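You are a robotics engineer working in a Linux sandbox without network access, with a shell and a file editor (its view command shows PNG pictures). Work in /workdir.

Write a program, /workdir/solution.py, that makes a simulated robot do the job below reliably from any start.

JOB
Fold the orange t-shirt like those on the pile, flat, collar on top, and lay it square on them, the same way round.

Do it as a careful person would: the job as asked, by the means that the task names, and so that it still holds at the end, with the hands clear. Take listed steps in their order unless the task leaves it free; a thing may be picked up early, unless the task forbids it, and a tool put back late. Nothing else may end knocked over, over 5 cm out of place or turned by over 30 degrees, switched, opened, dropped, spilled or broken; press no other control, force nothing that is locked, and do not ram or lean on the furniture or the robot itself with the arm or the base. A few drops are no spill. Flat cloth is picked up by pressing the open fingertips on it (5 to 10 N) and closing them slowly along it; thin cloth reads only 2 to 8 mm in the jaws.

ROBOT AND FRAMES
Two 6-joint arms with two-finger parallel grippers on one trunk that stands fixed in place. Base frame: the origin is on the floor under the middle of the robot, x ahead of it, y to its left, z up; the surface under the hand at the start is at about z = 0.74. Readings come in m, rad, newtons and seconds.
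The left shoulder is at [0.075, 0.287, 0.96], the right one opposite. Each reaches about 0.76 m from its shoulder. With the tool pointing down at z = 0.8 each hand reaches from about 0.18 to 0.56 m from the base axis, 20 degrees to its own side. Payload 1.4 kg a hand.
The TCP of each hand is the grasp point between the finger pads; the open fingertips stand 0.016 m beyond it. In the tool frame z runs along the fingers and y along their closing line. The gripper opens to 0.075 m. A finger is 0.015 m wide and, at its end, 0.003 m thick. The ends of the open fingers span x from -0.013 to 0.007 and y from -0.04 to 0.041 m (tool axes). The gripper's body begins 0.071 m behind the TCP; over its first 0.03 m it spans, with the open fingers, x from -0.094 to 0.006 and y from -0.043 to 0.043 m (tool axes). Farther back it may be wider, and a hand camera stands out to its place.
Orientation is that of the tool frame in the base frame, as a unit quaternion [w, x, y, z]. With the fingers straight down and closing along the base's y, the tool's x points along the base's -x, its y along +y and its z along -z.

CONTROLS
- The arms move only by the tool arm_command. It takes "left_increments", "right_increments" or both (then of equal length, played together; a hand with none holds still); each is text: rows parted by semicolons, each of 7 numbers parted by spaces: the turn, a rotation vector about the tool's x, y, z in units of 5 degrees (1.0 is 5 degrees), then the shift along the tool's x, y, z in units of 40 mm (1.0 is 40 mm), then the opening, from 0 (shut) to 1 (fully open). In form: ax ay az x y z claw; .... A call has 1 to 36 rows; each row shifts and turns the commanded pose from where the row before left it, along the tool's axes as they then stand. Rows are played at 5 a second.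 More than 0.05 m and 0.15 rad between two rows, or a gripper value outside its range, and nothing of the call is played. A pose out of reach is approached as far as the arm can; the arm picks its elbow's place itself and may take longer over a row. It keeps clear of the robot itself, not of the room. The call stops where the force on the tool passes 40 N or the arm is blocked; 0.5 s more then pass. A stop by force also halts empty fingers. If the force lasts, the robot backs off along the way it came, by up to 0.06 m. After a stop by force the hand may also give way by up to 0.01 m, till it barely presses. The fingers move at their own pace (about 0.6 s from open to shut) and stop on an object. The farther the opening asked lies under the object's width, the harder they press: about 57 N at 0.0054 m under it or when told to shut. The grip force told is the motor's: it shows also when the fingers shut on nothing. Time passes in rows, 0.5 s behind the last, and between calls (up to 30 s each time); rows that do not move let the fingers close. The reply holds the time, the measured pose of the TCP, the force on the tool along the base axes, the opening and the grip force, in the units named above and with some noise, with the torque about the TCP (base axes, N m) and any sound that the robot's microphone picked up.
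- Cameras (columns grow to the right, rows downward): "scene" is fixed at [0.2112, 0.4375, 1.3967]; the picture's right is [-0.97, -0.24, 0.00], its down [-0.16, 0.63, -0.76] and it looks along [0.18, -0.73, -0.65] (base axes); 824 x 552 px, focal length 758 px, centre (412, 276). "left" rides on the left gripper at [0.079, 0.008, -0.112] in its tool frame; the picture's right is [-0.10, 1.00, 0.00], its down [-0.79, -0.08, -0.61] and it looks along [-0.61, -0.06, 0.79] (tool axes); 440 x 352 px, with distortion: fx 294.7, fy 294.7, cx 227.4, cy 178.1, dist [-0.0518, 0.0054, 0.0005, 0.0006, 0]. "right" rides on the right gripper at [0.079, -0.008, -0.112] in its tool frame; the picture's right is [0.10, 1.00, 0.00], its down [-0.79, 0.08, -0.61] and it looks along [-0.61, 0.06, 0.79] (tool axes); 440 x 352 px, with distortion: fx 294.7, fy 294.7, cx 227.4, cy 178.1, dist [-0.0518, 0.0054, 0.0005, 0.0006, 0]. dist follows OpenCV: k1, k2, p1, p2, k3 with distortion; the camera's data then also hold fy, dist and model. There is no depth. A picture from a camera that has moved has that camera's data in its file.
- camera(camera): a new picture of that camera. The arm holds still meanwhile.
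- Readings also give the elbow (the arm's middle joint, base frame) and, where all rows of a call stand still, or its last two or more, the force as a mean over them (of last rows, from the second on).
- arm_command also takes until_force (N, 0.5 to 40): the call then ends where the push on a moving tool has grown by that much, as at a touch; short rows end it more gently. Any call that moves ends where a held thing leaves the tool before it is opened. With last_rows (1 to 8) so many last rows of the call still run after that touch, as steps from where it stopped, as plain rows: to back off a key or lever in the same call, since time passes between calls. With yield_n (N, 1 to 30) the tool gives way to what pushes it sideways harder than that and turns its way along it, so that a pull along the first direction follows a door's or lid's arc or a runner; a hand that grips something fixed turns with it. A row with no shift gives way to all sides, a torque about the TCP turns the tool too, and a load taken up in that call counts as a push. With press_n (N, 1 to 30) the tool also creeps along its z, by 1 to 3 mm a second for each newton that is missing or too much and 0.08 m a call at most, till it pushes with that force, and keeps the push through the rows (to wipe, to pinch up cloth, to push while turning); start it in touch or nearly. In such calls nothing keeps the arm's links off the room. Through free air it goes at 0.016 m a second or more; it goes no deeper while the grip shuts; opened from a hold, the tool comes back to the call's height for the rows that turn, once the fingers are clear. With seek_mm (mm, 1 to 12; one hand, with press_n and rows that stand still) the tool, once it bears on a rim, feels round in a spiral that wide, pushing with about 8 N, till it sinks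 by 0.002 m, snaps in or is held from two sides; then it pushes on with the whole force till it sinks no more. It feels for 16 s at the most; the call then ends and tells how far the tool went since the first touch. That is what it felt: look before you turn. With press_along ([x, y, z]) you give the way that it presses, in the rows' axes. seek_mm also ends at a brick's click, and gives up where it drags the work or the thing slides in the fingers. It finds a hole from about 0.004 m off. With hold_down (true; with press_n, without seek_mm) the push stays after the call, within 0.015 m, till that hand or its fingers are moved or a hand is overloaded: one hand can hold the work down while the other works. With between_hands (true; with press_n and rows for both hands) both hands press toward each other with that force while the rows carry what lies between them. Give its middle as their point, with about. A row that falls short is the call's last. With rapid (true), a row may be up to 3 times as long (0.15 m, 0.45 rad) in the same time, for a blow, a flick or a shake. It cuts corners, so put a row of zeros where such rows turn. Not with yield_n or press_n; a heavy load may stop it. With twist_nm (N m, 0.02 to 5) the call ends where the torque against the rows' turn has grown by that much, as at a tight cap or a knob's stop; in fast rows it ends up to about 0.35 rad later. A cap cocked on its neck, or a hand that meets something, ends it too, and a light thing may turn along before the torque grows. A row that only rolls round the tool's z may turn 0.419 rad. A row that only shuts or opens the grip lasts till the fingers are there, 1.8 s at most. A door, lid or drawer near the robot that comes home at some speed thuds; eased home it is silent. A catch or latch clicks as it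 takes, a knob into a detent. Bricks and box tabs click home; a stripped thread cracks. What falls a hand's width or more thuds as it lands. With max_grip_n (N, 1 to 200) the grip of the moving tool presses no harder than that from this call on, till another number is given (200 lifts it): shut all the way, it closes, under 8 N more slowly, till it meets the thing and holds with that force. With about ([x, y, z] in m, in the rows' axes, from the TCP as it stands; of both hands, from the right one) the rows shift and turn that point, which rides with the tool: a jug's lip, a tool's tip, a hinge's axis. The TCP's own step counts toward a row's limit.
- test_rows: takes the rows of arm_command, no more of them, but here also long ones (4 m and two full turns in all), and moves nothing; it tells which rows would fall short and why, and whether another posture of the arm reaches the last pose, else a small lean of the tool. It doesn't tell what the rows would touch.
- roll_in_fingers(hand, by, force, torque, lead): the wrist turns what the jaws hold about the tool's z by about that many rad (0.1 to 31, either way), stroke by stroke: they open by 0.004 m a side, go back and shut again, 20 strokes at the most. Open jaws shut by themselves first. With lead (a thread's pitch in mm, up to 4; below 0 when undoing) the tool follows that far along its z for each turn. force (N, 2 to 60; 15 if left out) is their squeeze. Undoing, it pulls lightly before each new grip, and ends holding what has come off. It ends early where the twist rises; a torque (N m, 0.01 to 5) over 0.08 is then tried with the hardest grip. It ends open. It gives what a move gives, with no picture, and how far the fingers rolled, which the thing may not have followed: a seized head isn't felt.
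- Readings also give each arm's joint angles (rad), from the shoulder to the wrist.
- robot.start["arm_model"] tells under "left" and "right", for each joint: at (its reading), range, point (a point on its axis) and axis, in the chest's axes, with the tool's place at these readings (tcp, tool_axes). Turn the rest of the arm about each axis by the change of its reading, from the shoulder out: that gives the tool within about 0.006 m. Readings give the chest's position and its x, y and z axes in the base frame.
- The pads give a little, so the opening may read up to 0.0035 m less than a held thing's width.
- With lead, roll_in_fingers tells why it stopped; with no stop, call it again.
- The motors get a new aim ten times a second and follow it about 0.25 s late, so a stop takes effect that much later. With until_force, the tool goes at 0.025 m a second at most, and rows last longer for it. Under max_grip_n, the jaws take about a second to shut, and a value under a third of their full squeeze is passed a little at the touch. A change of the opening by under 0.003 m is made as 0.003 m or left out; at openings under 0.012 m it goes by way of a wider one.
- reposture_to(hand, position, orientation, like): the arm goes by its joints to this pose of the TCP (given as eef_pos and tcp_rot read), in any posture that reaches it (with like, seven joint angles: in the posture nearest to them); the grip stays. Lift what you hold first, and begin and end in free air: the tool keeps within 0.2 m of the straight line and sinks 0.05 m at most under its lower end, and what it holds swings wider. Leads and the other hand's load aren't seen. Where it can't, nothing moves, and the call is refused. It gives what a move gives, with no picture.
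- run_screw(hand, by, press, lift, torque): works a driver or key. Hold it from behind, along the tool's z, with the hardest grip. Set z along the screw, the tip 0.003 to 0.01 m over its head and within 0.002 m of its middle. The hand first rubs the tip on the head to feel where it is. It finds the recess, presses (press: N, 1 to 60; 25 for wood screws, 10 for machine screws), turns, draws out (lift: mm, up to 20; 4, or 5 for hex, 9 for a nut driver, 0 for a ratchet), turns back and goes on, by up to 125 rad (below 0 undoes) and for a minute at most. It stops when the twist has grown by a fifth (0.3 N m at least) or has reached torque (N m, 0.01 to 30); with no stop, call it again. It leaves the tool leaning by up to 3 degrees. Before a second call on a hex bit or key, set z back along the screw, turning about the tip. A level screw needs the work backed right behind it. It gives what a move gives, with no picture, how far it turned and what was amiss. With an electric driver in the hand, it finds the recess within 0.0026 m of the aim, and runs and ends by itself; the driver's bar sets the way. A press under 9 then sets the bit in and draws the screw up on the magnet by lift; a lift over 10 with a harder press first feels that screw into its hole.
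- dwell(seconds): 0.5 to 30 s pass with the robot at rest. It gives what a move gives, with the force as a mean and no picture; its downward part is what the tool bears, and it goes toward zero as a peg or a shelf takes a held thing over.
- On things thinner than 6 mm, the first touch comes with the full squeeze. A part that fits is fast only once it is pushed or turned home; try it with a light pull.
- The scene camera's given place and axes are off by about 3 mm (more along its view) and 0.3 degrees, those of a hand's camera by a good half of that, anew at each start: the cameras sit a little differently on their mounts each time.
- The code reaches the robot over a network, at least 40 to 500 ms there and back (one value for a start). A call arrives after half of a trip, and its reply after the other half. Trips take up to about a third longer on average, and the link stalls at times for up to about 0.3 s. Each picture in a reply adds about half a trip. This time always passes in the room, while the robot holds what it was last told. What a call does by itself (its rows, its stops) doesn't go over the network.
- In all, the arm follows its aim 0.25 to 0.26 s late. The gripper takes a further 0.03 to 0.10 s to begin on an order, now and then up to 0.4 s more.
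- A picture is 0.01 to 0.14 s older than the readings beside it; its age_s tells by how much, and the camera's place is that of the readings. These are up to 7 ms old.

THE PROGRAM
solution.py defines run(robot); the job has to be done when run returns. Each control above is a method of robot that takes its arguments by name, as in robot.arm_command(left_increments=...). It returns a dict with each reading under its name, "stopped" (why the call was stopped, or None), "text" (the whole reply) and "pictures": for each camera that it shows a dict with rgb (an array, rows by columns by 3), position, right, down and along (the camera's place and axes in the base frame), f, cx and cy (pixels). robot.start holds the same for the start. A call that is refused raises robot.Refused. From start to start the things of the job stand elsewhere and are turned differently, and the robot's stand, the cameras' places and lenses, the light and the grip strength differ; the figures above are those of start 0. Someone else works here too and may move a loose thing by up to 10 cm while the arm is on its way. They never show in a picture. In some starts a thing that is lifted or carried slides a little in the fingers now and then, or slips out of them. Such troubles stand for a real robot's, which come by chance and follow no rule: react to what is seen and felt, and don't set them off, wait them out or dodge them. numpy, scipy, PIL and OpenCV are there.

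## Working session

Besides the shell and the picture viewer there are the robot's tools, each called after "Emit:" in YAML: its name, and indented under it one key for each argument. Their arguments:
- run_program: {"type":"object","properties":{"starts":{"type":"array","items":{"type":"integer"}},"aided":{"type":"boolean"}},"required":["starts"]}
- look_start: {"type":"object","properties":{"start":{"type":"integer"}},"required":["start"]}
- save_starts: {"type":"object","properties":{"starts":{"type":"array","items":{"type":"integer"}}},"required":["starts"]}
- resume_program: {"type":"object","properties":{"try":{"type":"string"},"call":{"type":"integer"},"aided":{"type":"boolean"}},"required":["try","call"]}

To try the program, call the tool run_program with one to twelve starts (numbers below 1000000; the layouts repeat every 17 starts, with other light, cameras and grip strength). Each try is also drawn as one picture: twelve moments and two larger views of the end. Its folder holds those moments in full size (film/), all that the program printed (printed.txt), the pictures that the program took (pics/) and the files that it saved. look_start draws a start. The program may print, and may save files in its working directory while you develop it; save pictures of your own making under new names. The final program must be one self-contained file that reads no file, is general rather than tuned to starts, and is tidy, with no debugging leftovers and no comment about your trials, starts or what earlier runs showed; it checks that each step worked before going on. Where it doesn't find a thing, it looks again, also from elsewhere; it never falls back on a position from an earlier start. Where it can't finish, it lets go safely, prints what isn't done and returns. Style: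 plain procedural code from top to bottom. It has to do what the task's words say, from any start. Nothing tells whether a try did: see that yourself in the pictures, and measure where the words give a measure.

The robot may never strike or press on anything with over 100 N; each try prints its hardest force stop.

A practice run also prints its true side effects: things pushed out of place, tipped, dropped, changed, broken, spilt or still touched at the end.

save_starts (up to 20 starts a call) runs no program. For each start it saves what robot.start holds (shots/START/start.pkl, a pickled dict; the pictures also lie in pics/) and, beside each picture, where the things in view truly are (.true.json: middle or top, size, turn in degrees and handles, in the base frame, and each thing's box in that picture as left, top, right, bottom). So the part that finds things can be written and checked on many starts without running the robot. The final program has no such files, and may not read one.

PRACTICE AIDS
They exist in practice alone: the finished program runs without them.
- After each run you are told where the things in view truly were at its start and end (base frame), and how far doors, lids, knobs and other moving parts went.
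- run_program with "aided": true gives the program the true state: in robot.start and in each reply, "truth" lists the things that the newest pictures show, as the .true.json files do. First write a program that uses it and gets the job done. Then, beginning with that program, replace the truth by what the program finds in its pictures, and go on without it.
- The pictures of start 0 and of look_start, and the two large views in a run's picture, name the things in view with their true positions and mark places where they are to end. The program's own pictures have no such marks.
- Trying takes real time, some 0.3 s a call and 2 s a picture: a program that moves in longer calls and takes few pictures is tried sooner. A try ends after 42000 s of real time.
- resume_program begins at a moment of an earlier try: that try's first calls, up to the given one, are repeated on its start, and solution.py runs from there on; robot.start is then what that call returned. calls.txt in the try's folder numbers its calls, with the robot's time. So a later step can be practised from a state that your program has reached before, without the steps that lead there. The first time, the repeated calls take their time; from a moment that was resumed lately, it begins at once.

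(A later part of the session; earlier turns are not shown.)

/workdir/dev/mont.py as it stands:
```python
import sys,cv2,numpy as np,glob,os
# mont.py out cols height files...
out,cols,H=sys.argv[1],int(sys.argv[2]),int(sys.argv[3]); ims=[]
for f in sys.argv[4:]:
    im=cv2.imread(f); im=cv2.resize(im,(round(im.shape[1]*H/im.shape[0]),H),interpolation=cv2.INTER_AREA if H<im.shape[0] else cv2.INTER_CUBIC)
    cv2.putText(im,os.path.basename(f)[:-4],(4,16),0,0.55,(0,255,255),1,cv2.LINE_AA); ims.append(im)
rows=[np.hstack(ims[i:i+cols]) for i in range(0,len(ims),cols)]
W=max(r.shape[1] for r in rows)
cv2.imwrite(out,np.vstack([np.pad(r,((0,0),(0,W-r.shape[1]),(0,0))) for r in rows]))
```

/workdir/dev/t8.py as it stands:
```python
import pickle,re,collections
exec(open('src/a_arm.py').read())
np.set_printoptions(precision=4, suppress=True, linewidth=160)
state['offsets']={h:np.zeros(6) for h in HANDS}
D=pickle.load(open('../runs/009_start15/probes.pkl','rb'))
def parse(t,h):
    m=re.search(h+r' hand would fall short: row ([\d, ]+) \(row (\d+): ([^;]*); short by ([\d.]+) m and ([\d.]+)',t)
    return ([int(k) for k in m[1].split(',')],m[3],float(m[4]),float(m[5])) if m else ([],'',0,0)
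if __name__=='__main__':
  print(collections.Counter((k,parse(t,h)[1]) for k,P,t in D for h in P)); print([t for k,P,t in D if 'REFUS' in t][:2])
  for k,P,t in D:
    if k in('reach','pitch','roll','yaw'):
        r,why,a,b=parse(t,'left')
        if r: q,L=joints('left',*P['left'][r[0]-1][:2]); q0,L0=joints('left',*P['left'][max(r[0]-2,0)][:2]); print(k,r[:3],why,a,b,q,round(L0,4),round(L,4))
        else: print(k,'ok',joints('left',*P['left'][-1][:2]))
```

```bash
cd /workdir/runs/010_start15; ls . pics film; cat printed.txt | cut -c1-230
```

```text
.:
calls.txt
film
film.png
log.pkl
pics
printed.txt
solution.py
state.pkl

film:
00_0s.png
01_9s.png
02_27s.png
03_38s.png
04_46s.png
05_59s.png
06_73s.png
07_89s.png
08_96s.png
09_107s.png
10_115s.png
11_122s.png

pics:
000_left.json
000_left.png
000_right.json
000_right.png
000_scene.json
000_scene.png
002_scene.json
002_scene.png
004_left.json
004_left.png
007_left.json
007_left.png
011_right.json
011_right.png
013_right.json
013_right.png
019_right.json
019_right.png
023_right.json
023_right.png
025_left.json
025_left.png
030_left.json
030_left.png
033_scene.json
033_scene.png
037_scene.json
037_scene.png
039_right.json
039_right.png
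045_left.json
045_left.png
048_left.json
048_left.png
051_right.json
051_right.png
056_right.json
056_right.png
058_scene.json
058_scene.png
062_scene.json
062_scene.png
064_right.json
064_right.png
069_left.json
069_left.png
070_right.json
070_right.png
074_left.json
074_left.png
075_right.json
075_right.png
077_scene.json
077_scene.png
078_left.json
078_left.png
080_scene.json
080_scene.png
084_scene.json
084_scene.png
086_right.json
086_right.png
[ 0.2335 -0.0015 -0.0142  1.    ]
[1] travel<job t=2.3 w=1 rows=8 l tip=[0.3072 0.4558 0.9355] err=[-4.7 -0.3  0. ] rot=[-0.1  1.1  0.8] F=[2.1, 0.3, -0.2] gap=0.075 gf=0.0
[1] travel<job t=2.3 w=1 rows=8 r tip=[ 0.3097 -0.4556  0.9333] err=[-2.3  0.4 -2.3] rot=[ 0.2  0.8 -0.9] F=[1.9, -1.6, 0.4] gap=0.075 gf=0.1
      room 0.471
[2] job camera {'camera': 'scene'} w=2
[3] travel<look_at<job t=5.9 w=4 rows=11 l tip=[0.3796 0.0279 1.0951] err=[2.2 1.8 1.1] rot=[ 0.5 -1.2 -0.7] F=[-1.0, 0.3, -1.0] gap=0.075 gf=0.1
[4] look_at<job camera {'camera': 'left'} w=4
[5] travel<job t=9.3 w=6 rows=11 l tip=[0.2753 0.0648 0.9465] err=[-2.4 -0.8  1.6] rot=[-0.4  0.8  1. ] F=[0.2, 1.0, -0.5] gap=0.075 gf=0.2
[6] job camera {'camera': 'left'} w=6
[7] travel<job t=12.5 w=8 rows=10 l tip=[0.3084 0.4558 0.9346] err=[-3.6 -0.2 -1. ] rot=[-0.2  0.8  0.8] F=[2.4, 0.9, 0.8] gap=0.075 gf=0.1
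[8] travel<look_at<job t=15.5 w=10 rows=11 r tip=[ 0.3797 -0.0379  1.0927] err=[ 2.1 -2.4 -0.4] rot=[-0.6 -2.4  1.6] F=[-2.9, -1.4, -2.1] gap=0.075 gf=0.1
[9] look_at<job camera {'camera': 'right'} w=10
[10] travel<job t=19.0 w=12 rows=11 r tip=[ 0.276  -0.064   0.9473] err=[-1.8  1.6  2.4] rot=[ 0.4  0.5 -1. ] F=[0.1, -0.9, 0.1] gap=0.075 gf=0.0
[11] job camera {'camera': 'right'} w=12
[12] travel<job t=22.1 w=14 rows=10 r tip=[ 0.3105 -0.456   0.9341] err=[-1.5  0.1 -1.4] rot=[ 0.1  0.9 -1. ] F=[1.4, -1.0, 0.2] gap=0.075 gf=0.0
[ 0.2284 -0.003  -0.0087  0.989 ] {'left': array([ 0. ,  0.4, -0.2,  2.4,  0.9,  0.3]), 'right': array([-0.1,  0.3, -0.3,  2.2,  0.9, -2.5])} [0.74, 1.0, 1.0, 1.0, 1.0]
   pinch right [0.244 0.157] yaw -15.0 change -15 tilt -3
   pinch left [0.602 0.247] yaw -0.0 change 0 tilt 15
[13] travel<fold_side<job t=27.2 w=17 rows=18 l tip=[0.5647 0.3902 0.8655] err=[-3.7  1.4  0.1] rot=[ 0.6  0.9 -0.3] F=[-3.8, -0.8, 0.3] gap=0.042 gf=0.1
[13] travel<fold_side<job t=27.2 w=17 rows=18 r tip=[0.2541 0.1885 0.8135] err=[-2.   1.9  3.9] rot=[1.  0.1 1.1] F=[-2.0, -3.9, -0.1] gap=0.042 gf=0.1
      room 0.099
[14] fold_side<job t=28.5 w=18 rows=3 r tip=[0.2572 0.1852 0.7684] err=[ 0.9 -0.9  1.5] rot=[-0.3 -0.5 -0.5] F=[-2.2, -4.6, 1.1] gap=0.042 gf=0.1
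[15] settle<fold_side<job camera {'camera': 'right'} w=18
   settle right [-0.  -0.   0.1] [ 2.9 -7.7  0. ] 117 117
[16] pinch<fold_side<job t=30.4 w=23 rows=3 r tip=[0.2547 0.1958 0.7463] err=[ 2.3  0.7 11.3] rot=[ 0.5 -0.3 -0.1] F=[4.7, 1.6, 15.2] gap=0.042 gf=0.0
   touch right 5.9 0.004
[17] pinch<fold_side<job t=32.7 w=42 rows=8 r tip=[0.2474 0.1803 0.7476] err=[0.7 5.7 8.7] rot=[ 1.   0.  -0.2] F=[3.4, 2.9, 11.3] gap=0.002 gf=54.1
[18] fold_side<job camera {'camera': 'right'} w=46
[19] fold_side<job t=36.5 w=81 rows=12 l tip=[0.6129 0.2636 0.771 ] err=[-0.8 -0.5  1.5] rot=[-0.2  0.5 -0.6] F=[1.4, 0.0, 0.6] gap=0.042 gf=0.0
[19] fold_side<job t=36.5 w=81 rows=12 r tip=[0.2472 0.1687 0.7644] err=[ 0.1 -1.9 -3.4] rot=[-0.9 -0.1 -0.8] F=[1.0, 2.5, -2.1] gap=0.002 gf=54.1
      room 0.131
[20] settle<fold_side<job camera {'camera': 'left'} w=85
   settle left [ 0.1  0.  -0.2] [ 12.  -10.1   0. ] 76 97
[21] pinch<fold_side<job t=38.3 w=103 rows=3 l tip=[0.5941 0.2735 0.7411] err=[-8.1 -1.5  3.2] rot=[-0.4  1.9  0.3] F=[-2.4, 0.6, 8.1] gap=0.042 gf=0.1
   touch left -2.0 0.004
[22] pinch<fold_side<job t=39.2 w=117 rows=1 l tip=[0.5969 0.2734 0.7403] err=[-5.5 -1.5  7.4] rot=[-0.5  1.3  0.3] F=[-5.4, 0.7, 11.3] gap=0.042 gf=0.0
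   touch left -3.0 0.009
[23] pinch<fold_side<job t=41.6 w=141 rows=8 l tip=[0.6015 0.2563 0.7421] err=[-0.8  2.6  8.7] rot=[ 0.6  0.2 -0.5] F=[-5.4, 2.0, 11.3] gap=0.002 gf=52.4
[24] fold_side<job camera {'camera': 'left'} w=144
[25] fold_side<job t=46.1 w=180 rows=16 l tip=[ 0.5915 -0.0369  0.7571] err=[-3.4  2.8 -0.6] rot=[ 1.1  0.7 -0.7] F=[-4.3, 3.0, 2.2] gap=0.002 gf=52.1
[25] fold_side<job t=46.1 w=180 rows=16 r tip=[0.2473 0.0667 0.7597] err=[ 0.4 -1.8  0.6] rot=[-0.5 -0.  -0.8] F=[-1.2, 1.2, 1.4] gap=0.002 gf=54.4
      room 0.089
[26] fold_side<job camera {'camera': 'scene'} w=184
[27] fold_side<job t=48.5 w=199 rows=6 l tip=[ 0.5983 -0.0842  0.8268] err=[ 1.5 -5.  -2.5] rot=[-1.1 -0.2 -1.4] F=[-0.7, 0.2, -0.6] gap=0.014 gf=0.0
[27] fold_side<job t=48.5 w=199 rows=6 r tip=[0.2515 0.0398 0.8264] err=[ 4.9  5.8 -1.4] rot=[ 1.1 -1.3 -0.7] F=[-0.1, -1.0, -1.2] gap=0.014 gf=0.0
      room 0.077
[28] travel<job t=52.5 w=202 rows=16 l tip=[0.3177 0.4576 0.9355] err=[1.1 2.2 1.1] rot=[0.8 0.2 1. ] F=[1.6, 0.8, 0.7] gap=0.0747 gf=0.0
[28] travel<job t=52.5 w=202 rows=16 r tip=[ 0.317  -0.4548  0.9325] err=[ 4.1  2.6 -0.9] rot=[ 0.5 -0.7 -1.1] F=[0.3, -0.6, -1.3] gap=0.075 gf=0.0
      room 0.472
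[29] job camera {'camera': 'scene'} w=203
[30] travel<look_at<job t=56.0 w=204 rows=11 r tip=[ 0.3767 -0.0371  1.0897] err=[ 1.3 -1.1 -0.5] rot=[-0.7 -2.3  1.8] F=[-2.8, -0.8, -1.9] gap=0.075 gf=0.1
[31] look_at<job camera {'camera': 'right'} w=205
[32] travel<job t=59.3 w=207 rows=11 r tip=[ 0.3123 -0.451   0.9318] err=[-0.4  6.2 -1.1] rot=[ 1.8  0.  -1.7] F=[1.3, -1.4, 1.2] gap=0.075 gf=0.0
shirt now [0.2217 0.0017 0.0154 0.989 ] [0.46, 0.51]
   pinch left [ 0.238 -0.158] yaw 10.0 change 9 tilt 0
   pinch right [ 0.597 -0.246] yaw 1.0 change 0 tilt 12
[33] travel<fold_side<job t=63.9 w=210 rows=18 l tip=[ 0.2407 -0.1938  0.8155] err=[-2.6 -2.9  3.3] rot=[-0.8  0.6 -1.3] F=[-2.4, 4.5, 0.0] gap=0.0418 gf=0.1
[33] travel<fold_side<job t=63.9 w=210 rows=18 r tip=[ 0.5583 -0.3911  0.8644] err=[-3.3  0.1  1. ] rot=[-0.   0.5 -0.5] F=[-3.2, 0.5, -0.7] gap=0.042 gf=0.2
      room 0.089
[34] fold_side<job t=65.3 w=211 rows=3 l tip=[ 0.243  -0.1912  0.7719] err=[-1.  -0.6  3.1] rot=[ 0.1 -0.3  0.3] F=[-3.0, 4.5, 0.3] gap=0.0418 gf=0.1
[35] settle<fold_side<job camera {'camera': 'left'} w=211
   settle left [ 0.   0.  -0.1] [2.2 3.7 0. ] 125 126
[36] pinch<fold_side<job t=67.2 w=216 rows=3 l tip=[ 0.2394 -0.1915  0.747 ] err=[-3.   2.4 11.1] rot=[0.6 0.7 0.2] F=[2.7, -2.1, 14.7] gap=0.0418 gf=0.0
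   touch left 3.8 0.004
[37] pinch<fold_side<job t=69.5 w=233 rows=8 l tip=[ 0.2348 -0.177   0.7482] err=[-4.  -3.6 10.9] rot=[-1.   1.   0.2] F=[2.0, -2.9, 13.3] gap=0.0025 gf=54.0
[38] fold_side<job camera {'camera': 'left'} w=236
[39] fold_side<job t=72.9 w=262 rows=11 l tip=[ 0.2369 -0.1677  0.7663] err=[-1.2  2.4 -2.5] rot=[1.2 0.4 0.7] F=[1.4, -2.4, -1.1] gap=0.0022 gf=54.2
[39] fold_side<job t=72.9 w=262 rows=11 r tip=[ 0.6094 -0.2648  0.7698] err=[1.9 1.9 2. ] rot=[ 0.3 -0.7  0.7] F=[-6.0, -0.5, 0.3] gap=0.042 gf=0.1
      room 0.12
[40] settle<fold_side<job camera {'camera': 'right'} w=265
   settle right [-0.1  0.1  0.2] [ 4.5  9.8 -0. ] 75 87
[41] pinch<fold_side<job t=74.8 w=277 rows=3 r tip=[ 0.5925 -0.2763  0.7413] err=[-7.8  2.5  5.3] rot=[ 0.3  1.7 -0.3] F=[2.9, 0.5, 10.1] gap=0.042 gf=0.1
   touch right -0.4 0.004
[42] pinch<fold_side<job t=75.7 w=285 rows=1 r tip=[ 0.5924 -0.2763  0.7399] err=[-7.9  2.4  9. ] rot=[ 0.4  1.8 -0.3] F=[-5.1, 0.0, 11.6] gap=0.042 gf=0.0
   touch right -1.8 0.009
[43] pinch<fold_side<job t=78.1 w=307 rows=8 r tip=[ 0.5984 -0.2598  0.7418] err=[-2.  -2.4  9.6] rot=[-0.5  0.7  0.5] F=[-6.2, -1.5, 12.4] gap=0.002 gf=53.5
[44] fold_side<job camera {'camera': 'right'} w=309
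[45] fold_side<job t=82.5 w=345 rows=16 l tip=[ 0.2363 -0.0669  0.7624] err=[-1.5  1.5  2.6] rot=[1.  0.3 0.7] F=[-1.2, -0.7, 1.7] gap=0.0022 gf=54.1
[45] fold_side<job t=82.5 w=345 rows=16 r tip=[0.5928 0.0351 0.7643] err=[-3.6 -2.4  1.4] rot=[-0.6  1.1  1. ] F=[-4.9, -4.7, 0.8] gap=0.002 gf=53.7
      room 0.082
[46] fold_side<job camera {'camera': 'scene'} w=348
[47] fold_side<job t=85.1 w=363 rows=7 l tip=[ 0.2418 -0.037   0.8276] err=[ 2.4 -3.3  1. ] rot=[-0.5 -0.6  0.7] F=[-0.3, 0.5, -2.5] gap=0.0143 gf=0.0
[47] fold_side<job t=85.1 w=363 rows=7 r tip=[0.6038 0.0743 0.8288] err=[ 4.2 -1.1 -3.9] rot=[-0.8 -1.4 -0.3] F=[0.6, -0.5, -1.5] gap=0.014 gf=0.0
      room 0.088
[48] travel<job t=89.1 w=366 rows=16 l tip=[0.3192 0.4547 0.9334] err=[ 2.4 -0.4 -0.6] rot=[-0.5 -0.4  0.9] F=[0.2, -0.7, -1.6] gap=0.0747 gf=0.1
[48] travel<job t=89.1 w=366 rows=16 r tip=[ 0.3159 -0.4593  0.9325] err=[ 3.1 -1.6 -0.4] rot=[-0.5 -0.1 -1. ] F=[2.5, -0.4, 0.8] gap=0.075 gf=0.0
      room 0.472
[49] job camera {'camera': 'scene'} w=367
[50] travel<look_at<job t=92.5 w=368 rows=11 r tip=[ 0.3719 -0.0268  1.0905] err=[ 3.3 -0.9  0.3] rot=[-0.5 -2.5  1.8] F=[-1.6, -1.0, -1.7] gap=0.075 gf=0.1
[51] look_at<job camera {'camera': 'right'} w=369
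[52] travel<job t=95.9 w=370 rows=11 r tip=[ 0.3124 -0.4521  0.9325] err=[-0.2  5.1 -0.5] rot=[ 1.7  0.3 -1.9] F=[2.9, -0.9, 0.6] gap=0.075 gf=0.0
strip [ 0.2192  0.0025 -0.0172  0.989 ] [ 0.0008  0.0029 -0.004   0.0013  0.0012 -0.0071 -0.0008  0.0005  0.0002] [1.0, 0.81]
   pinch left [0.234 0.087] yaw -1.0 change 0 tilt -3
   pinch right [ 0.232 -0.083] yaw -1.0 change 0 tilt -3
[53] travel<fold_hem<job t=98.9 w=372 rows=10 l tip=[0.237  0.1009 0.8125] err=[-3.2  0.   3.2] rot=[-0.5  0.4 -0.5] F=[0.1, 0.4, 0.8] gap=0.0457 gf=0.0
[53] travel<fold_hem<job t=98.9 w=372 rows=10 r tip=[ 0.2395 -0.1005  0.8104] err=[-0.1  0.4  1.9] rot=[0.6 0.2 0.9] F=[0.7, -0.1, 1.4] gap=0.046 gf=0.1
      room 0.078
[54] fold_hem<job t=100.1 w=373 rows=2 l tip=[0.237  0.1014 0.7744] err=[-3.3  0.5  3. ] rot=[-0.2  0.7 -0.3] F=[-0.3, -0.1, 1.0] gap=0.0457 gf=0.0
[54] fold_hem<job t=100.1 w=373 rows=2 r tip=[ 0.2384 -0.1014  0.7724] err=[-1.2 -0.5  1.8] rot=[0.3 0.5 0.7] F=[-0.9, -0.7, 1.4] gap=0.046 gf=0.1
      room 0.078
[55] settle<fold_hem<job camera {'camera': 'left'} w=373
   settle left [ 0.1  0.  -0.2] [ 5.3  1.  -0. ] 129 130
[56] settle<fold_hem<job camera {'camera': 'right'} w=374
   settle right [ 0. -0.  0.] [ 4.9 -8.4 -0. ] 114 116
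[57] pinch<fold_hem<job t=102.3 w=380 rows=3 l tip=[0.2316 0.1026 0.7404] err=[-6.4  3.3  7.8] rot=[ 0.4  1.7 -0.4] F=[2.2, 4.9, 23.5] gap=0.0455 gf=0.1
[57] pinch<fold_hem<job t=102.3 w=380 rows=3 r tip=[ 0.2322 -0.0949  0.7413] err=[-3.5 -3.   8. ] rot=[-0.4  1.1  0.7] F=[2.3, -3.7, 17.9] gap=0.0457 gf=0.0
      room 0.078
   touch left 0.9 0.004
   touch right 2.4 0.004
[58] pinch<fold_hem<job t=104.7 w=405 rows=8 l tip=[0.229  0.083  0.7435] err=[-7.7  7.2 11.3] rot=[ 0.1  2.9 -0.8] F=[1.6, 0.0, 6.5] gap=0.002 gf=53.6
[58] pinch<fold_hem<job t=104.7 w=405 rows=8 r tip=[ 0.2302 -0.0778  0.7433] err=[-5.5 -9.3  9.6] rot=[-0.4  1.8  1. ] F=[2.7, 0.6, 6.2] gap=0.002 gf=45.7
      room 0.032
   !! ['stops so far: 1', 'stopped in row 8 (left hand): the arm was blocked (arm near the other arm); the commanded pose is now the measured one']
[59] fold_hem<job camera {'camera': 'left'} w=409
[60] fold_hem<job camera {'camera': 'right'} w=414
   pull 0.1581482571837438 slack 0.09257831966761668
[61] fold_hem<job t=106.6 w=427 rows=8 l tip=[0.2291 0.081  0.7478] err=[  62.6    4.1 -191.8] rot=[-0.6  3.9 -1.4] F=[1.3, -1.3, -1.5] gap=0.002 gf=54.0
[61] fold_hem<job t=106.6 w=427 rows=8 r tip=[ 0.2313 -0.0729  0.7506] err=[  63.5   -6.6 -189.3] rot=[0.3 2.8 1.2] F=[2.0, 0.3, -1.2] gap=0.002 gf=45.3
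      room 0.028
   !! ['left hand out of reach, approached as far as the arm can: row 1 (row 1: the arm would meet the other arm; short by 0.012 m and 0.07 rad)', 'right hand out of reach, approached as far as the arm can: row 1 (row 1: the arm w
[62] fold_hem<job camera {'camera': 'scene'} w=430
[63] fold_hem<job camera {'camera': 'left'} w=434
[64] fold_hem<job t=108.4 w=445 rows=20 l tip=[0.2388 0.0749 0.7778] err=[-270.6    1.9   13.5] rot=[-2.3  6.9 -1.2] F=[0.0, -0.4, 0.0] gap=0.002 gf=54.3
[64] fold_hem<job t=108.4 w=445 rows=20 r tip=[ 0.2356 -0.0696  0.7651] err=[-271.8    5.7    0.8] rot=[2.  6.4 1.2] F=[0.4, 0.6, -1.8] gap=0.002 gf=44.8
      room 0.032
   !! ['right hand out of reach, approached as far as the arm can: row 1 (row 1: the arm would meet the other arm; short by 0.015 m and 0.0 rad)', 'stops so far: 1']
[65] fold_hem<job camera {'camera': 'scene'} w=449
[66] fold_hem<job t=112.0 w=471 rows=12 l tip=[0.548  0.0754 0.8324] err=[ 0.9  1.9 -3. ] rot=[-0.2  0.   0. ] F=[1.3, 0.5, -0.6] gap=0.015 gf=0.1
[66] fold_hem<job t=112.0 w=471 rows=12 r tip=[ 0.547  -0.0779  0.8347] err=[ 1.8 -1.4 -0.3] rot=[ 0.8 -0.3 -0.3] F=[-0.1, 0.2, -1.5] gap=0.0123 gf=0.1
      room 0.037
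   !! ['stops so far: 1']
[67] travel<job t=115.2 w=473 rows=12 l tip=[0.3098 0.4568 0.9422] err=[-6.4  1.4  8.1] rot=[0.8 1.6 1.3] F=[1.5, 1.0, 1.0] gap=0.075 gf=0.0
[67] travel<job t=115.2 w=473 rows=12 r tip=[ 0.3041 -0.4577  0.9385] err=[-8.4 -0.   5.8] rot=[-0.4  0.8 -1.8] F=[1.5, -0.1, 1.1] gap=0.075 gf=0.0
      room 0.472
   !! ['stops so far: 1']
[68] job camera {'camera': 'scene'} w=474
[69] travel<look_at<job t=118.7 w=476 rows=11 r tip=[ 0.3472 -0.0347  1.0919] err=[ 0.7 -2.7  1.6] rot=[-1.2 -2.4  0.8] F=[-1.7, -1.8, -2.0] gap=0.075 gf=0.1
   !! ['stops so far: 1']
[70] look_at<job camera {'camera': 'right'} w=476
[71] travel<job t=122.0 w=478 rows=11 r tip=[ 0.3071 -0.4543  0.937 ] err=[-5.6  3.2  3.6] rot=[ 0.9 -0.  -2.5] F=[1.5, -0.6, 0.7] gap=0.075 gf=0.1
   !! ['stops so far: 1']
```

View /workdir/runs/010_start15/film.png

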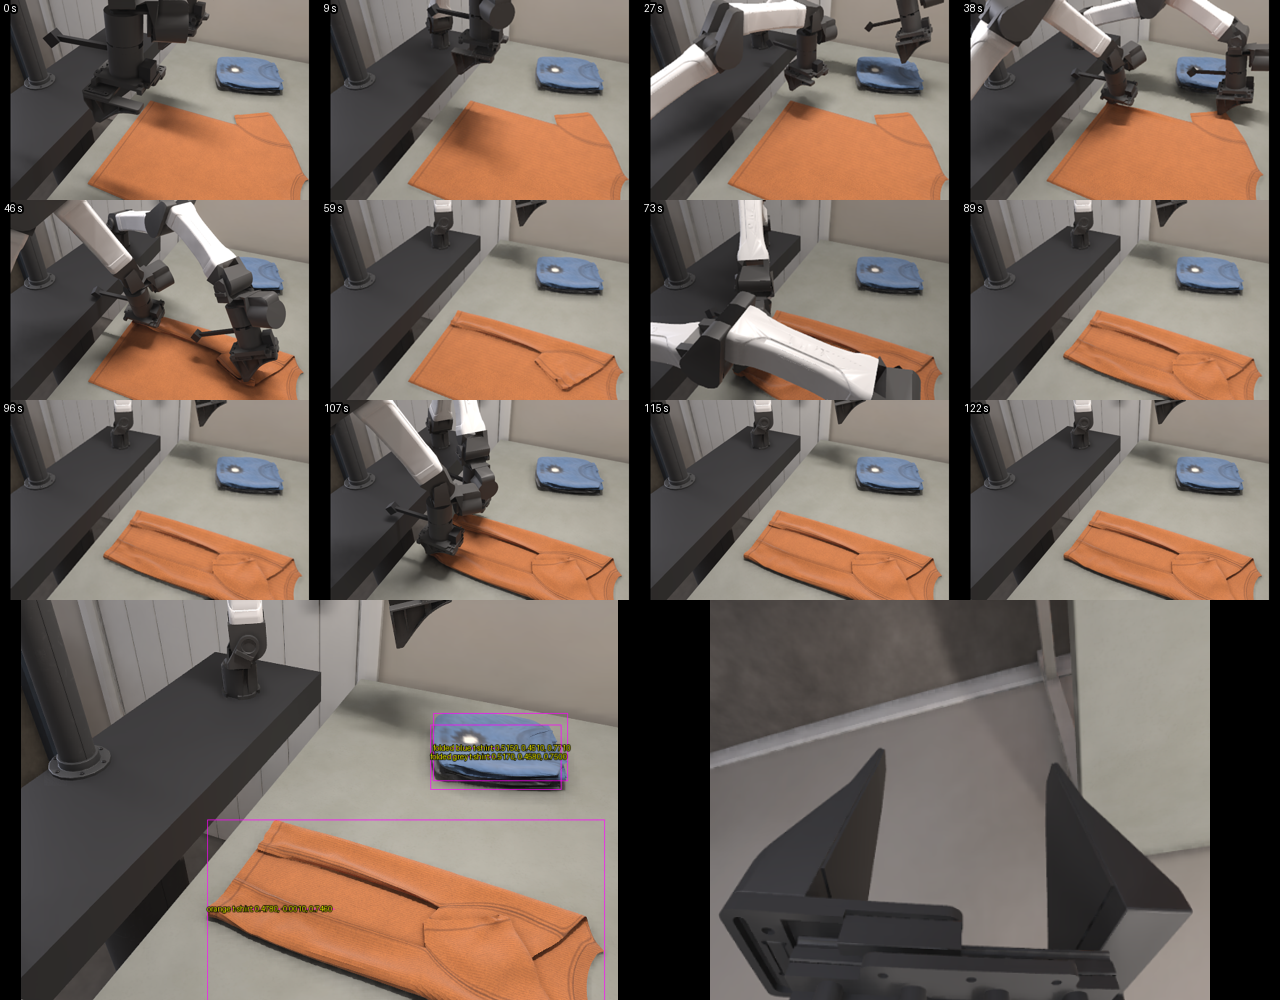

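```bash
cd /workdir/runs/010_start15; cat calls.txt | cut -c1-150 | sed -n 55,90p; python3 ../../dev/mont.py /tmp/m.png 3 420 pics/064_right.png pics/069_left.png pics/070_right.png pics/074_left.png pics/075_right.png pics/086_right.png
```

```text
55 100.4 s camera
56 100.8 s camera
57 102.3 s arm_command
58 104.7 s arm_command
59 105.0 s camera
60 105.3 s camera
61 106.6 s arm_command
62 106.9 s camera
63 107.2 s camera
64 108.4 s arm_command
65 108.7 s camera
66 112.0 s arm_command
67 115.2 s arm_command
68 115.5 s camera
69 118.7 s arm_command
70 118.9 s camera
71 122.0 s arm_command
```

View /tmp/m.png

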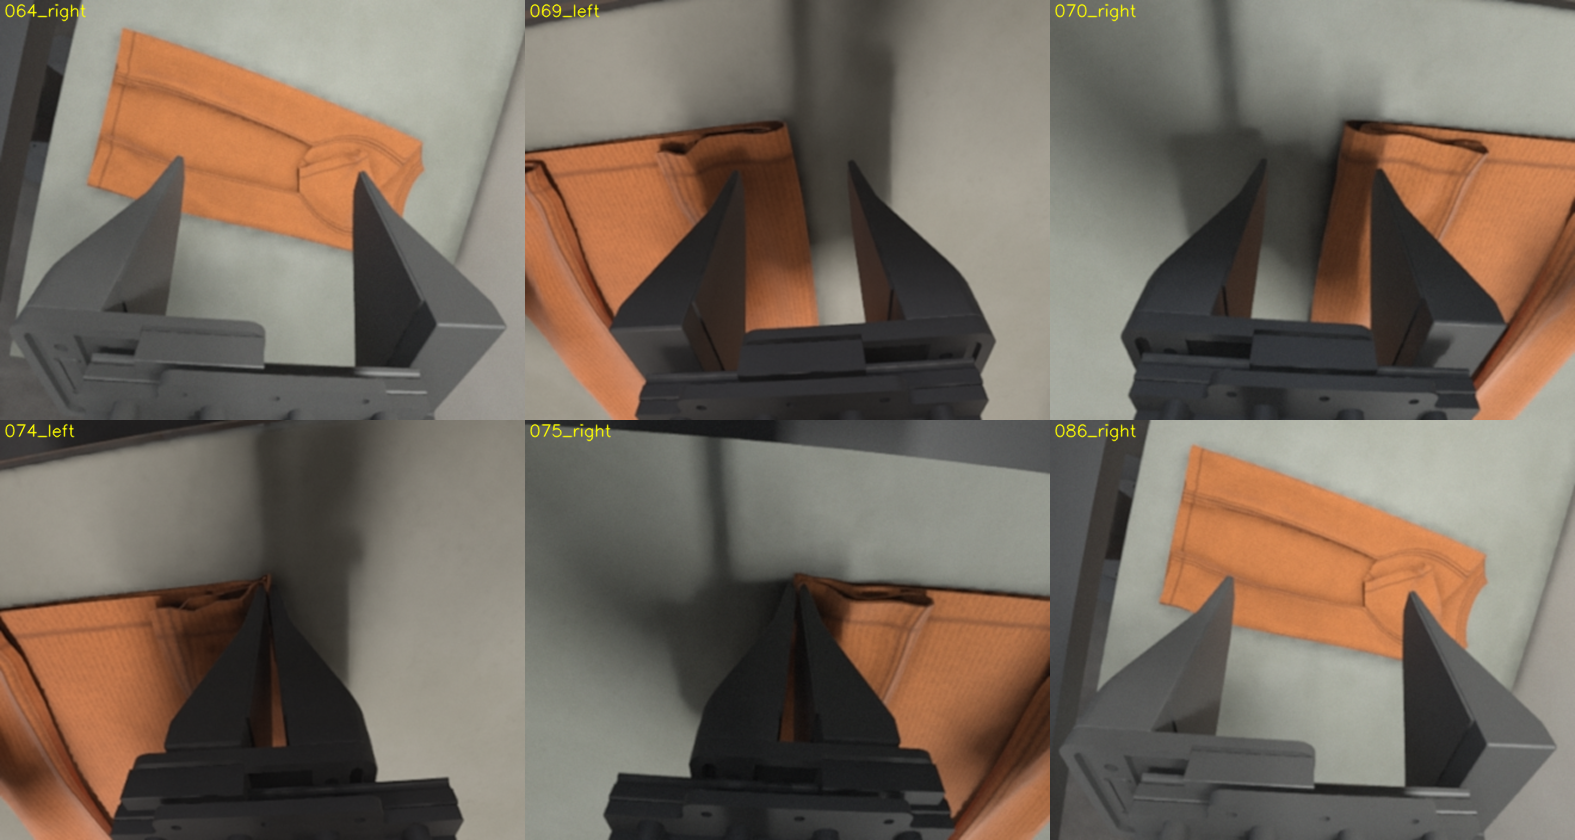

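View /workdir/runs/010_start15/pics/077_scene.png

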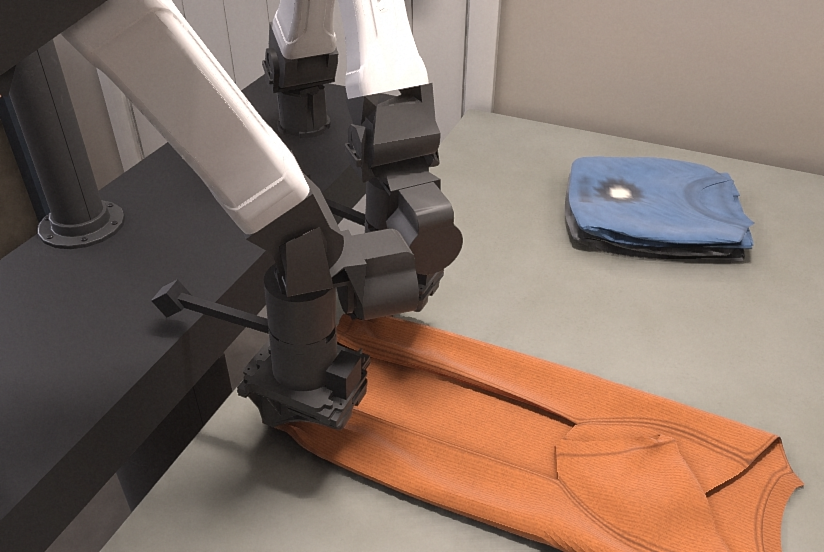

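```bash
cd /workdir/dev; cat src/x2.py; cat t10.py
```

```text
def job():
    import re
    rng=np.random.default_rng(1); out=[]
    travel({h:parked(h) for h in HANDS})
    def test(paths):
        rows={h+'_increments':';'.join(row_text(a,b) for a,b in zip([state['command'][h]]+p,p)) for h,p in paths.items()}
        try: t=state['robot'].r.test_rows(**rows)['text']
        except Exception as e: t='REFUSED '+str(e)
        return t
    def ok(h,P,R):
        q,L=joints(h,P,R); return 0.16<L<0.5 and abs(q[3])<1.48 and abs(q[4])<1.4 and abs(q[5])<1.95
    n=0
    while n<90:
        h=HANDS[n%2]; R=tool(rng.uniform(-100,100),rng.uniform(0,60),rng.uniform(-180,180)); y=rng.uniform(-0.15,0.15)+0.1*SIDE[h]; z=rng.choice([0.745,0.76,0.8]); g=rng.choice([0,0.042])
        p=[(tcp_for(np.array([x,y,z]),R,g),R,g) for x in np.arange(0.34,0.165,-0.005)[:34]]
        if not all(ok(h,*k[:2]) for k in p[:26]): continue
        p=[(p[0][0]+[0.03,0,0.03],R,g)]+p; n+=1; out.append(('stand',{h:p},test({h:p})))
    n=0
    while n<110:
        a=HANDS[n%2]; b=OTHER[a]; s=SIDE[a]
        if n%4<2: A=np.array([rng.uniform(0.45,0.62),s*rng.uniform(-0.08,0.25),rng.uniform(0.75,0.9)]); B=np.array([rng.uniform(0.24,0.4),0,rng.uniform(0.75,0.85)]); y0=-s*0.14; y1=s*0.19; Rb=tool(rng.uniform(-50,50),rng.uniform(0,35),90*s+rng.uniform(-40,40)); ya=rng.uniform(-40,40)
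        else: x=rng.uniform(0.28,0.6); z=rng.uniform(0.75,0.95); A=np.array([x,s*rng.uniform(0.0,0.12),z]); B=np.array([x+rng.uniform(-0.06,0.06),0,z]); y0=A[1]-s*0.33; y1=A[1]; Rb=tool(rng.uniform(-90,90),rng.uniform(0,30),rng.uniform(-90,90)); ya=rng.uniform(-90,90)
        try: pa=pose_near(a,A,tool(ya,rng.uniform(0,25),rng.uniform(-60,60)),0.01)
        except Trouble: continue
        p=[(tcp_for(np.array([B[0],y,B[2]]),Rb,0.01),Rb,0.01) for y in np.linspace(y0,y1,34)]
        if not all(within_reach(b,*k[:2]) for k in p[:30]): continue
        P={a:[pa]*34,b:p}; n+=1; out.append(('arms',P,test(P)))
    for k in range(16):
        R=tool(0,3*k); p=[(np.array([0.06+0.44+0.004*3*k+0.003*i,0.3,0.77]),R,0.04) for i in range(34)]; out.append(('reach',{'left':p},test({'left':p})))
    for k in range(6):
        p=[(np.array([0.3+0.02*k,0.3,0.92+0.005*i]),tool(0),0.04) for i in range(34)]; out.append(('pitch',{'left':p},test({'left':p})))
    for s in (-1,1):
        p=[(np.array([0.4,0.3,0.85]),tool(s*(100+i)),0.04) for i in range(34)]; out.append(('roll',{'left':p},test({'left':p})))
        p=[(np.array([0.4,0.3,0.9]),tool(0,60+i,90*s),0.04) for i in range(34)]; out.append(('yaw',{'left':p},test({'left':p})))
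    pickle.dump(out,open('probes.pkl','wb')); print(len(out)); print(out[0][2]); print(out[100][2])
from t8 import *
from scipy.optimize import least_squares
def stack(L): return tuple(np.array(k) for k in zip(*L))
S={h:[] for h in HANDS}; A=[]
for k,P,t in D:
    if k=='stand':
        (h,p),=P.items(); r,why,a,b=parse(t,h)
        if 'body' in why:
            if r[0]>2: S[h].append((*p[r[0]-1],min(a-0.002,0.005),1))
        elif not r: S[h].append((*p[-1],0,0))
    if k=='arms':
        rr=[(parse(t,h)) for h in HANDS]; rr=[r for r in rr if r[0]]
        if not rr: A.append((*P['left'][-1],*P['right'][-1],0,0)); continue
        r=min(rr,key=lambda r:r[0][0])
        if 'other arm' in r[1] and r[0][0]>2: i=r[0][0]-1; A.append((*P['left'][i],*P['right'][i],0.004,1))
S={h:stack(S[h]) for h in S}; A=stack(A); print(len(A[0]),A[-1].sum())
# x,y,z,r,(y follows the gap)
H0=np.array([[0.003,0.001,0.01,0.009],[0.002,0.015,-0.04,0.01],[-0.06,0.02,-0.06,0.012],[-0.002,0.053,-0.06,0.014],[-0.079,0.054,-0.079,0.013],[-0.044,0,-0.115,0.03],[-0.047,0,-0.175,0.036],[0.09,0,-0.123,0.018],[0.03,0,-0.12,0.01]])
FOL=np.array([1,1,1,0,0,0,0,0,0]); SYM=np.array([1,1,1,1,1,0,0,0,0])
ARM0=np.array([0.035,0.04,0.045,0.04,0.065,0.045, 0.06,0.042,0.05,0.0])
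def spheres(h,P,R,g,H,arm):
    pts=[];rad=[]
    for (x,y,z,r),f,s in zip(H,FOL,SYM):
        for sg in ((-1,1) if s else (0,)):
            L=np.stack([x+0*g,sg*(y+f*g/2),z+0*g],-1); pts.append(P+np.einsum('nij,nj->ni',R,L)); rad.append(r)
    q=joints(h,P,R)[0]; out=np.c_[np.cos(q[:,0]),np.sin(q[:,0]),0*g]; up=np.pi/2-q[:,1]; fo=up-q[:,2]; d=lambda a: np.cos(a)[:,None]*out+np.sin(a)[:,None]*UP
    s0=shoulder(h)+0.02*out; el=s0+UPPER_ARM*d(up); w4=el+FOREARM*d(fo+FOREARM_BEND); w5=w4+WRIST*d(fo-q[:,3])
    for p,r in ((w4,arm[0]),(w5+arm[6]*d(fo-q[:,3]+np.pi/2),arm[1]),(el*0.25+w4*0.75,arm[2]),(el*0.5+w4*0.5,arm[3]),(el*0.75+w4*0.25,arm[7]),(el,arm[4]),(el*0.75+s0*0.25,arm[5]),(el*0.5+s0*0.5,arm[5])): pts.append(p); rad.append(r)
    return np.stack(pts,1),np.array(rad)
def unpack(x): return H0+x[:36].reshape(9,4)*np.c_[np.ones(9),SYM,np.ones((9,2))],ARM0+x[36:46],x[46:48]+[0.162,0.851]
def clear(x):
    H,arm,st=unpack(x); o=[]
    for h in HANDS:
        P,R,g,pen,hit=S[h]; W,r=spheres(h,P,R,g,H,arm); a,b=W[...,0]-st[0],W[...,2]-st[1]
        dist=np.where((a>0)&(b>0),np.hypot(a,b),np.maximum(a,b))-r; c=dist.min(1)+pen*0.8; o.append(np.where(hit==1,c,np.minimum(c,0)))
    W,r=spheres('left',*A[:3],H,arm); V,_=spheres('right',*A[3:6],H,arm)
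    c=(np.linalg.norm(W[:,:,None]-V[:,None],axis=-1)-r[:,None]-r).min((1,2))+A[6]; o.append(np.where(A[7]==1,c,np.minimum(c,0)))
    return np.concatenate(o[:2]),o[2]
best=None; rng=np.random.default_rng(0)
for k in range(14):
    f=lambda x: np.r_[clear(x)[0]/0.002,clear(x)[1]/0.005,x/np.r_[[0.002]*4,[0.008]*32,[0.012]*10,0.003,0.004]]
    s=least_squares(f,rng.normal(0,0.006*(k>0),48),loss='soft_l1',x_scale=0.01,max_nfev=60)
    if best is None or s.cost<best.cost: best=s
    print(round(s.cost,1),end=' ')
H,arm,st=unpack(best.x); print(); print(H.round(3),arm.round(3),st); a,b=clear(best.x); print(np.sort(a*1000).round(0)); print(np.sort(b*1000).round(0))

P=[np.concatenate([S[h][k] for h in HANDS]) for k in range(5)]
for i in np.argsort(-np.abs(a))[:4]: print(a[i].round(3),tip_of((P[0][i],P[1][i],P[2][i])),P[1][i].T.round(2).tolist(),P[2][i],P[4][i])
```

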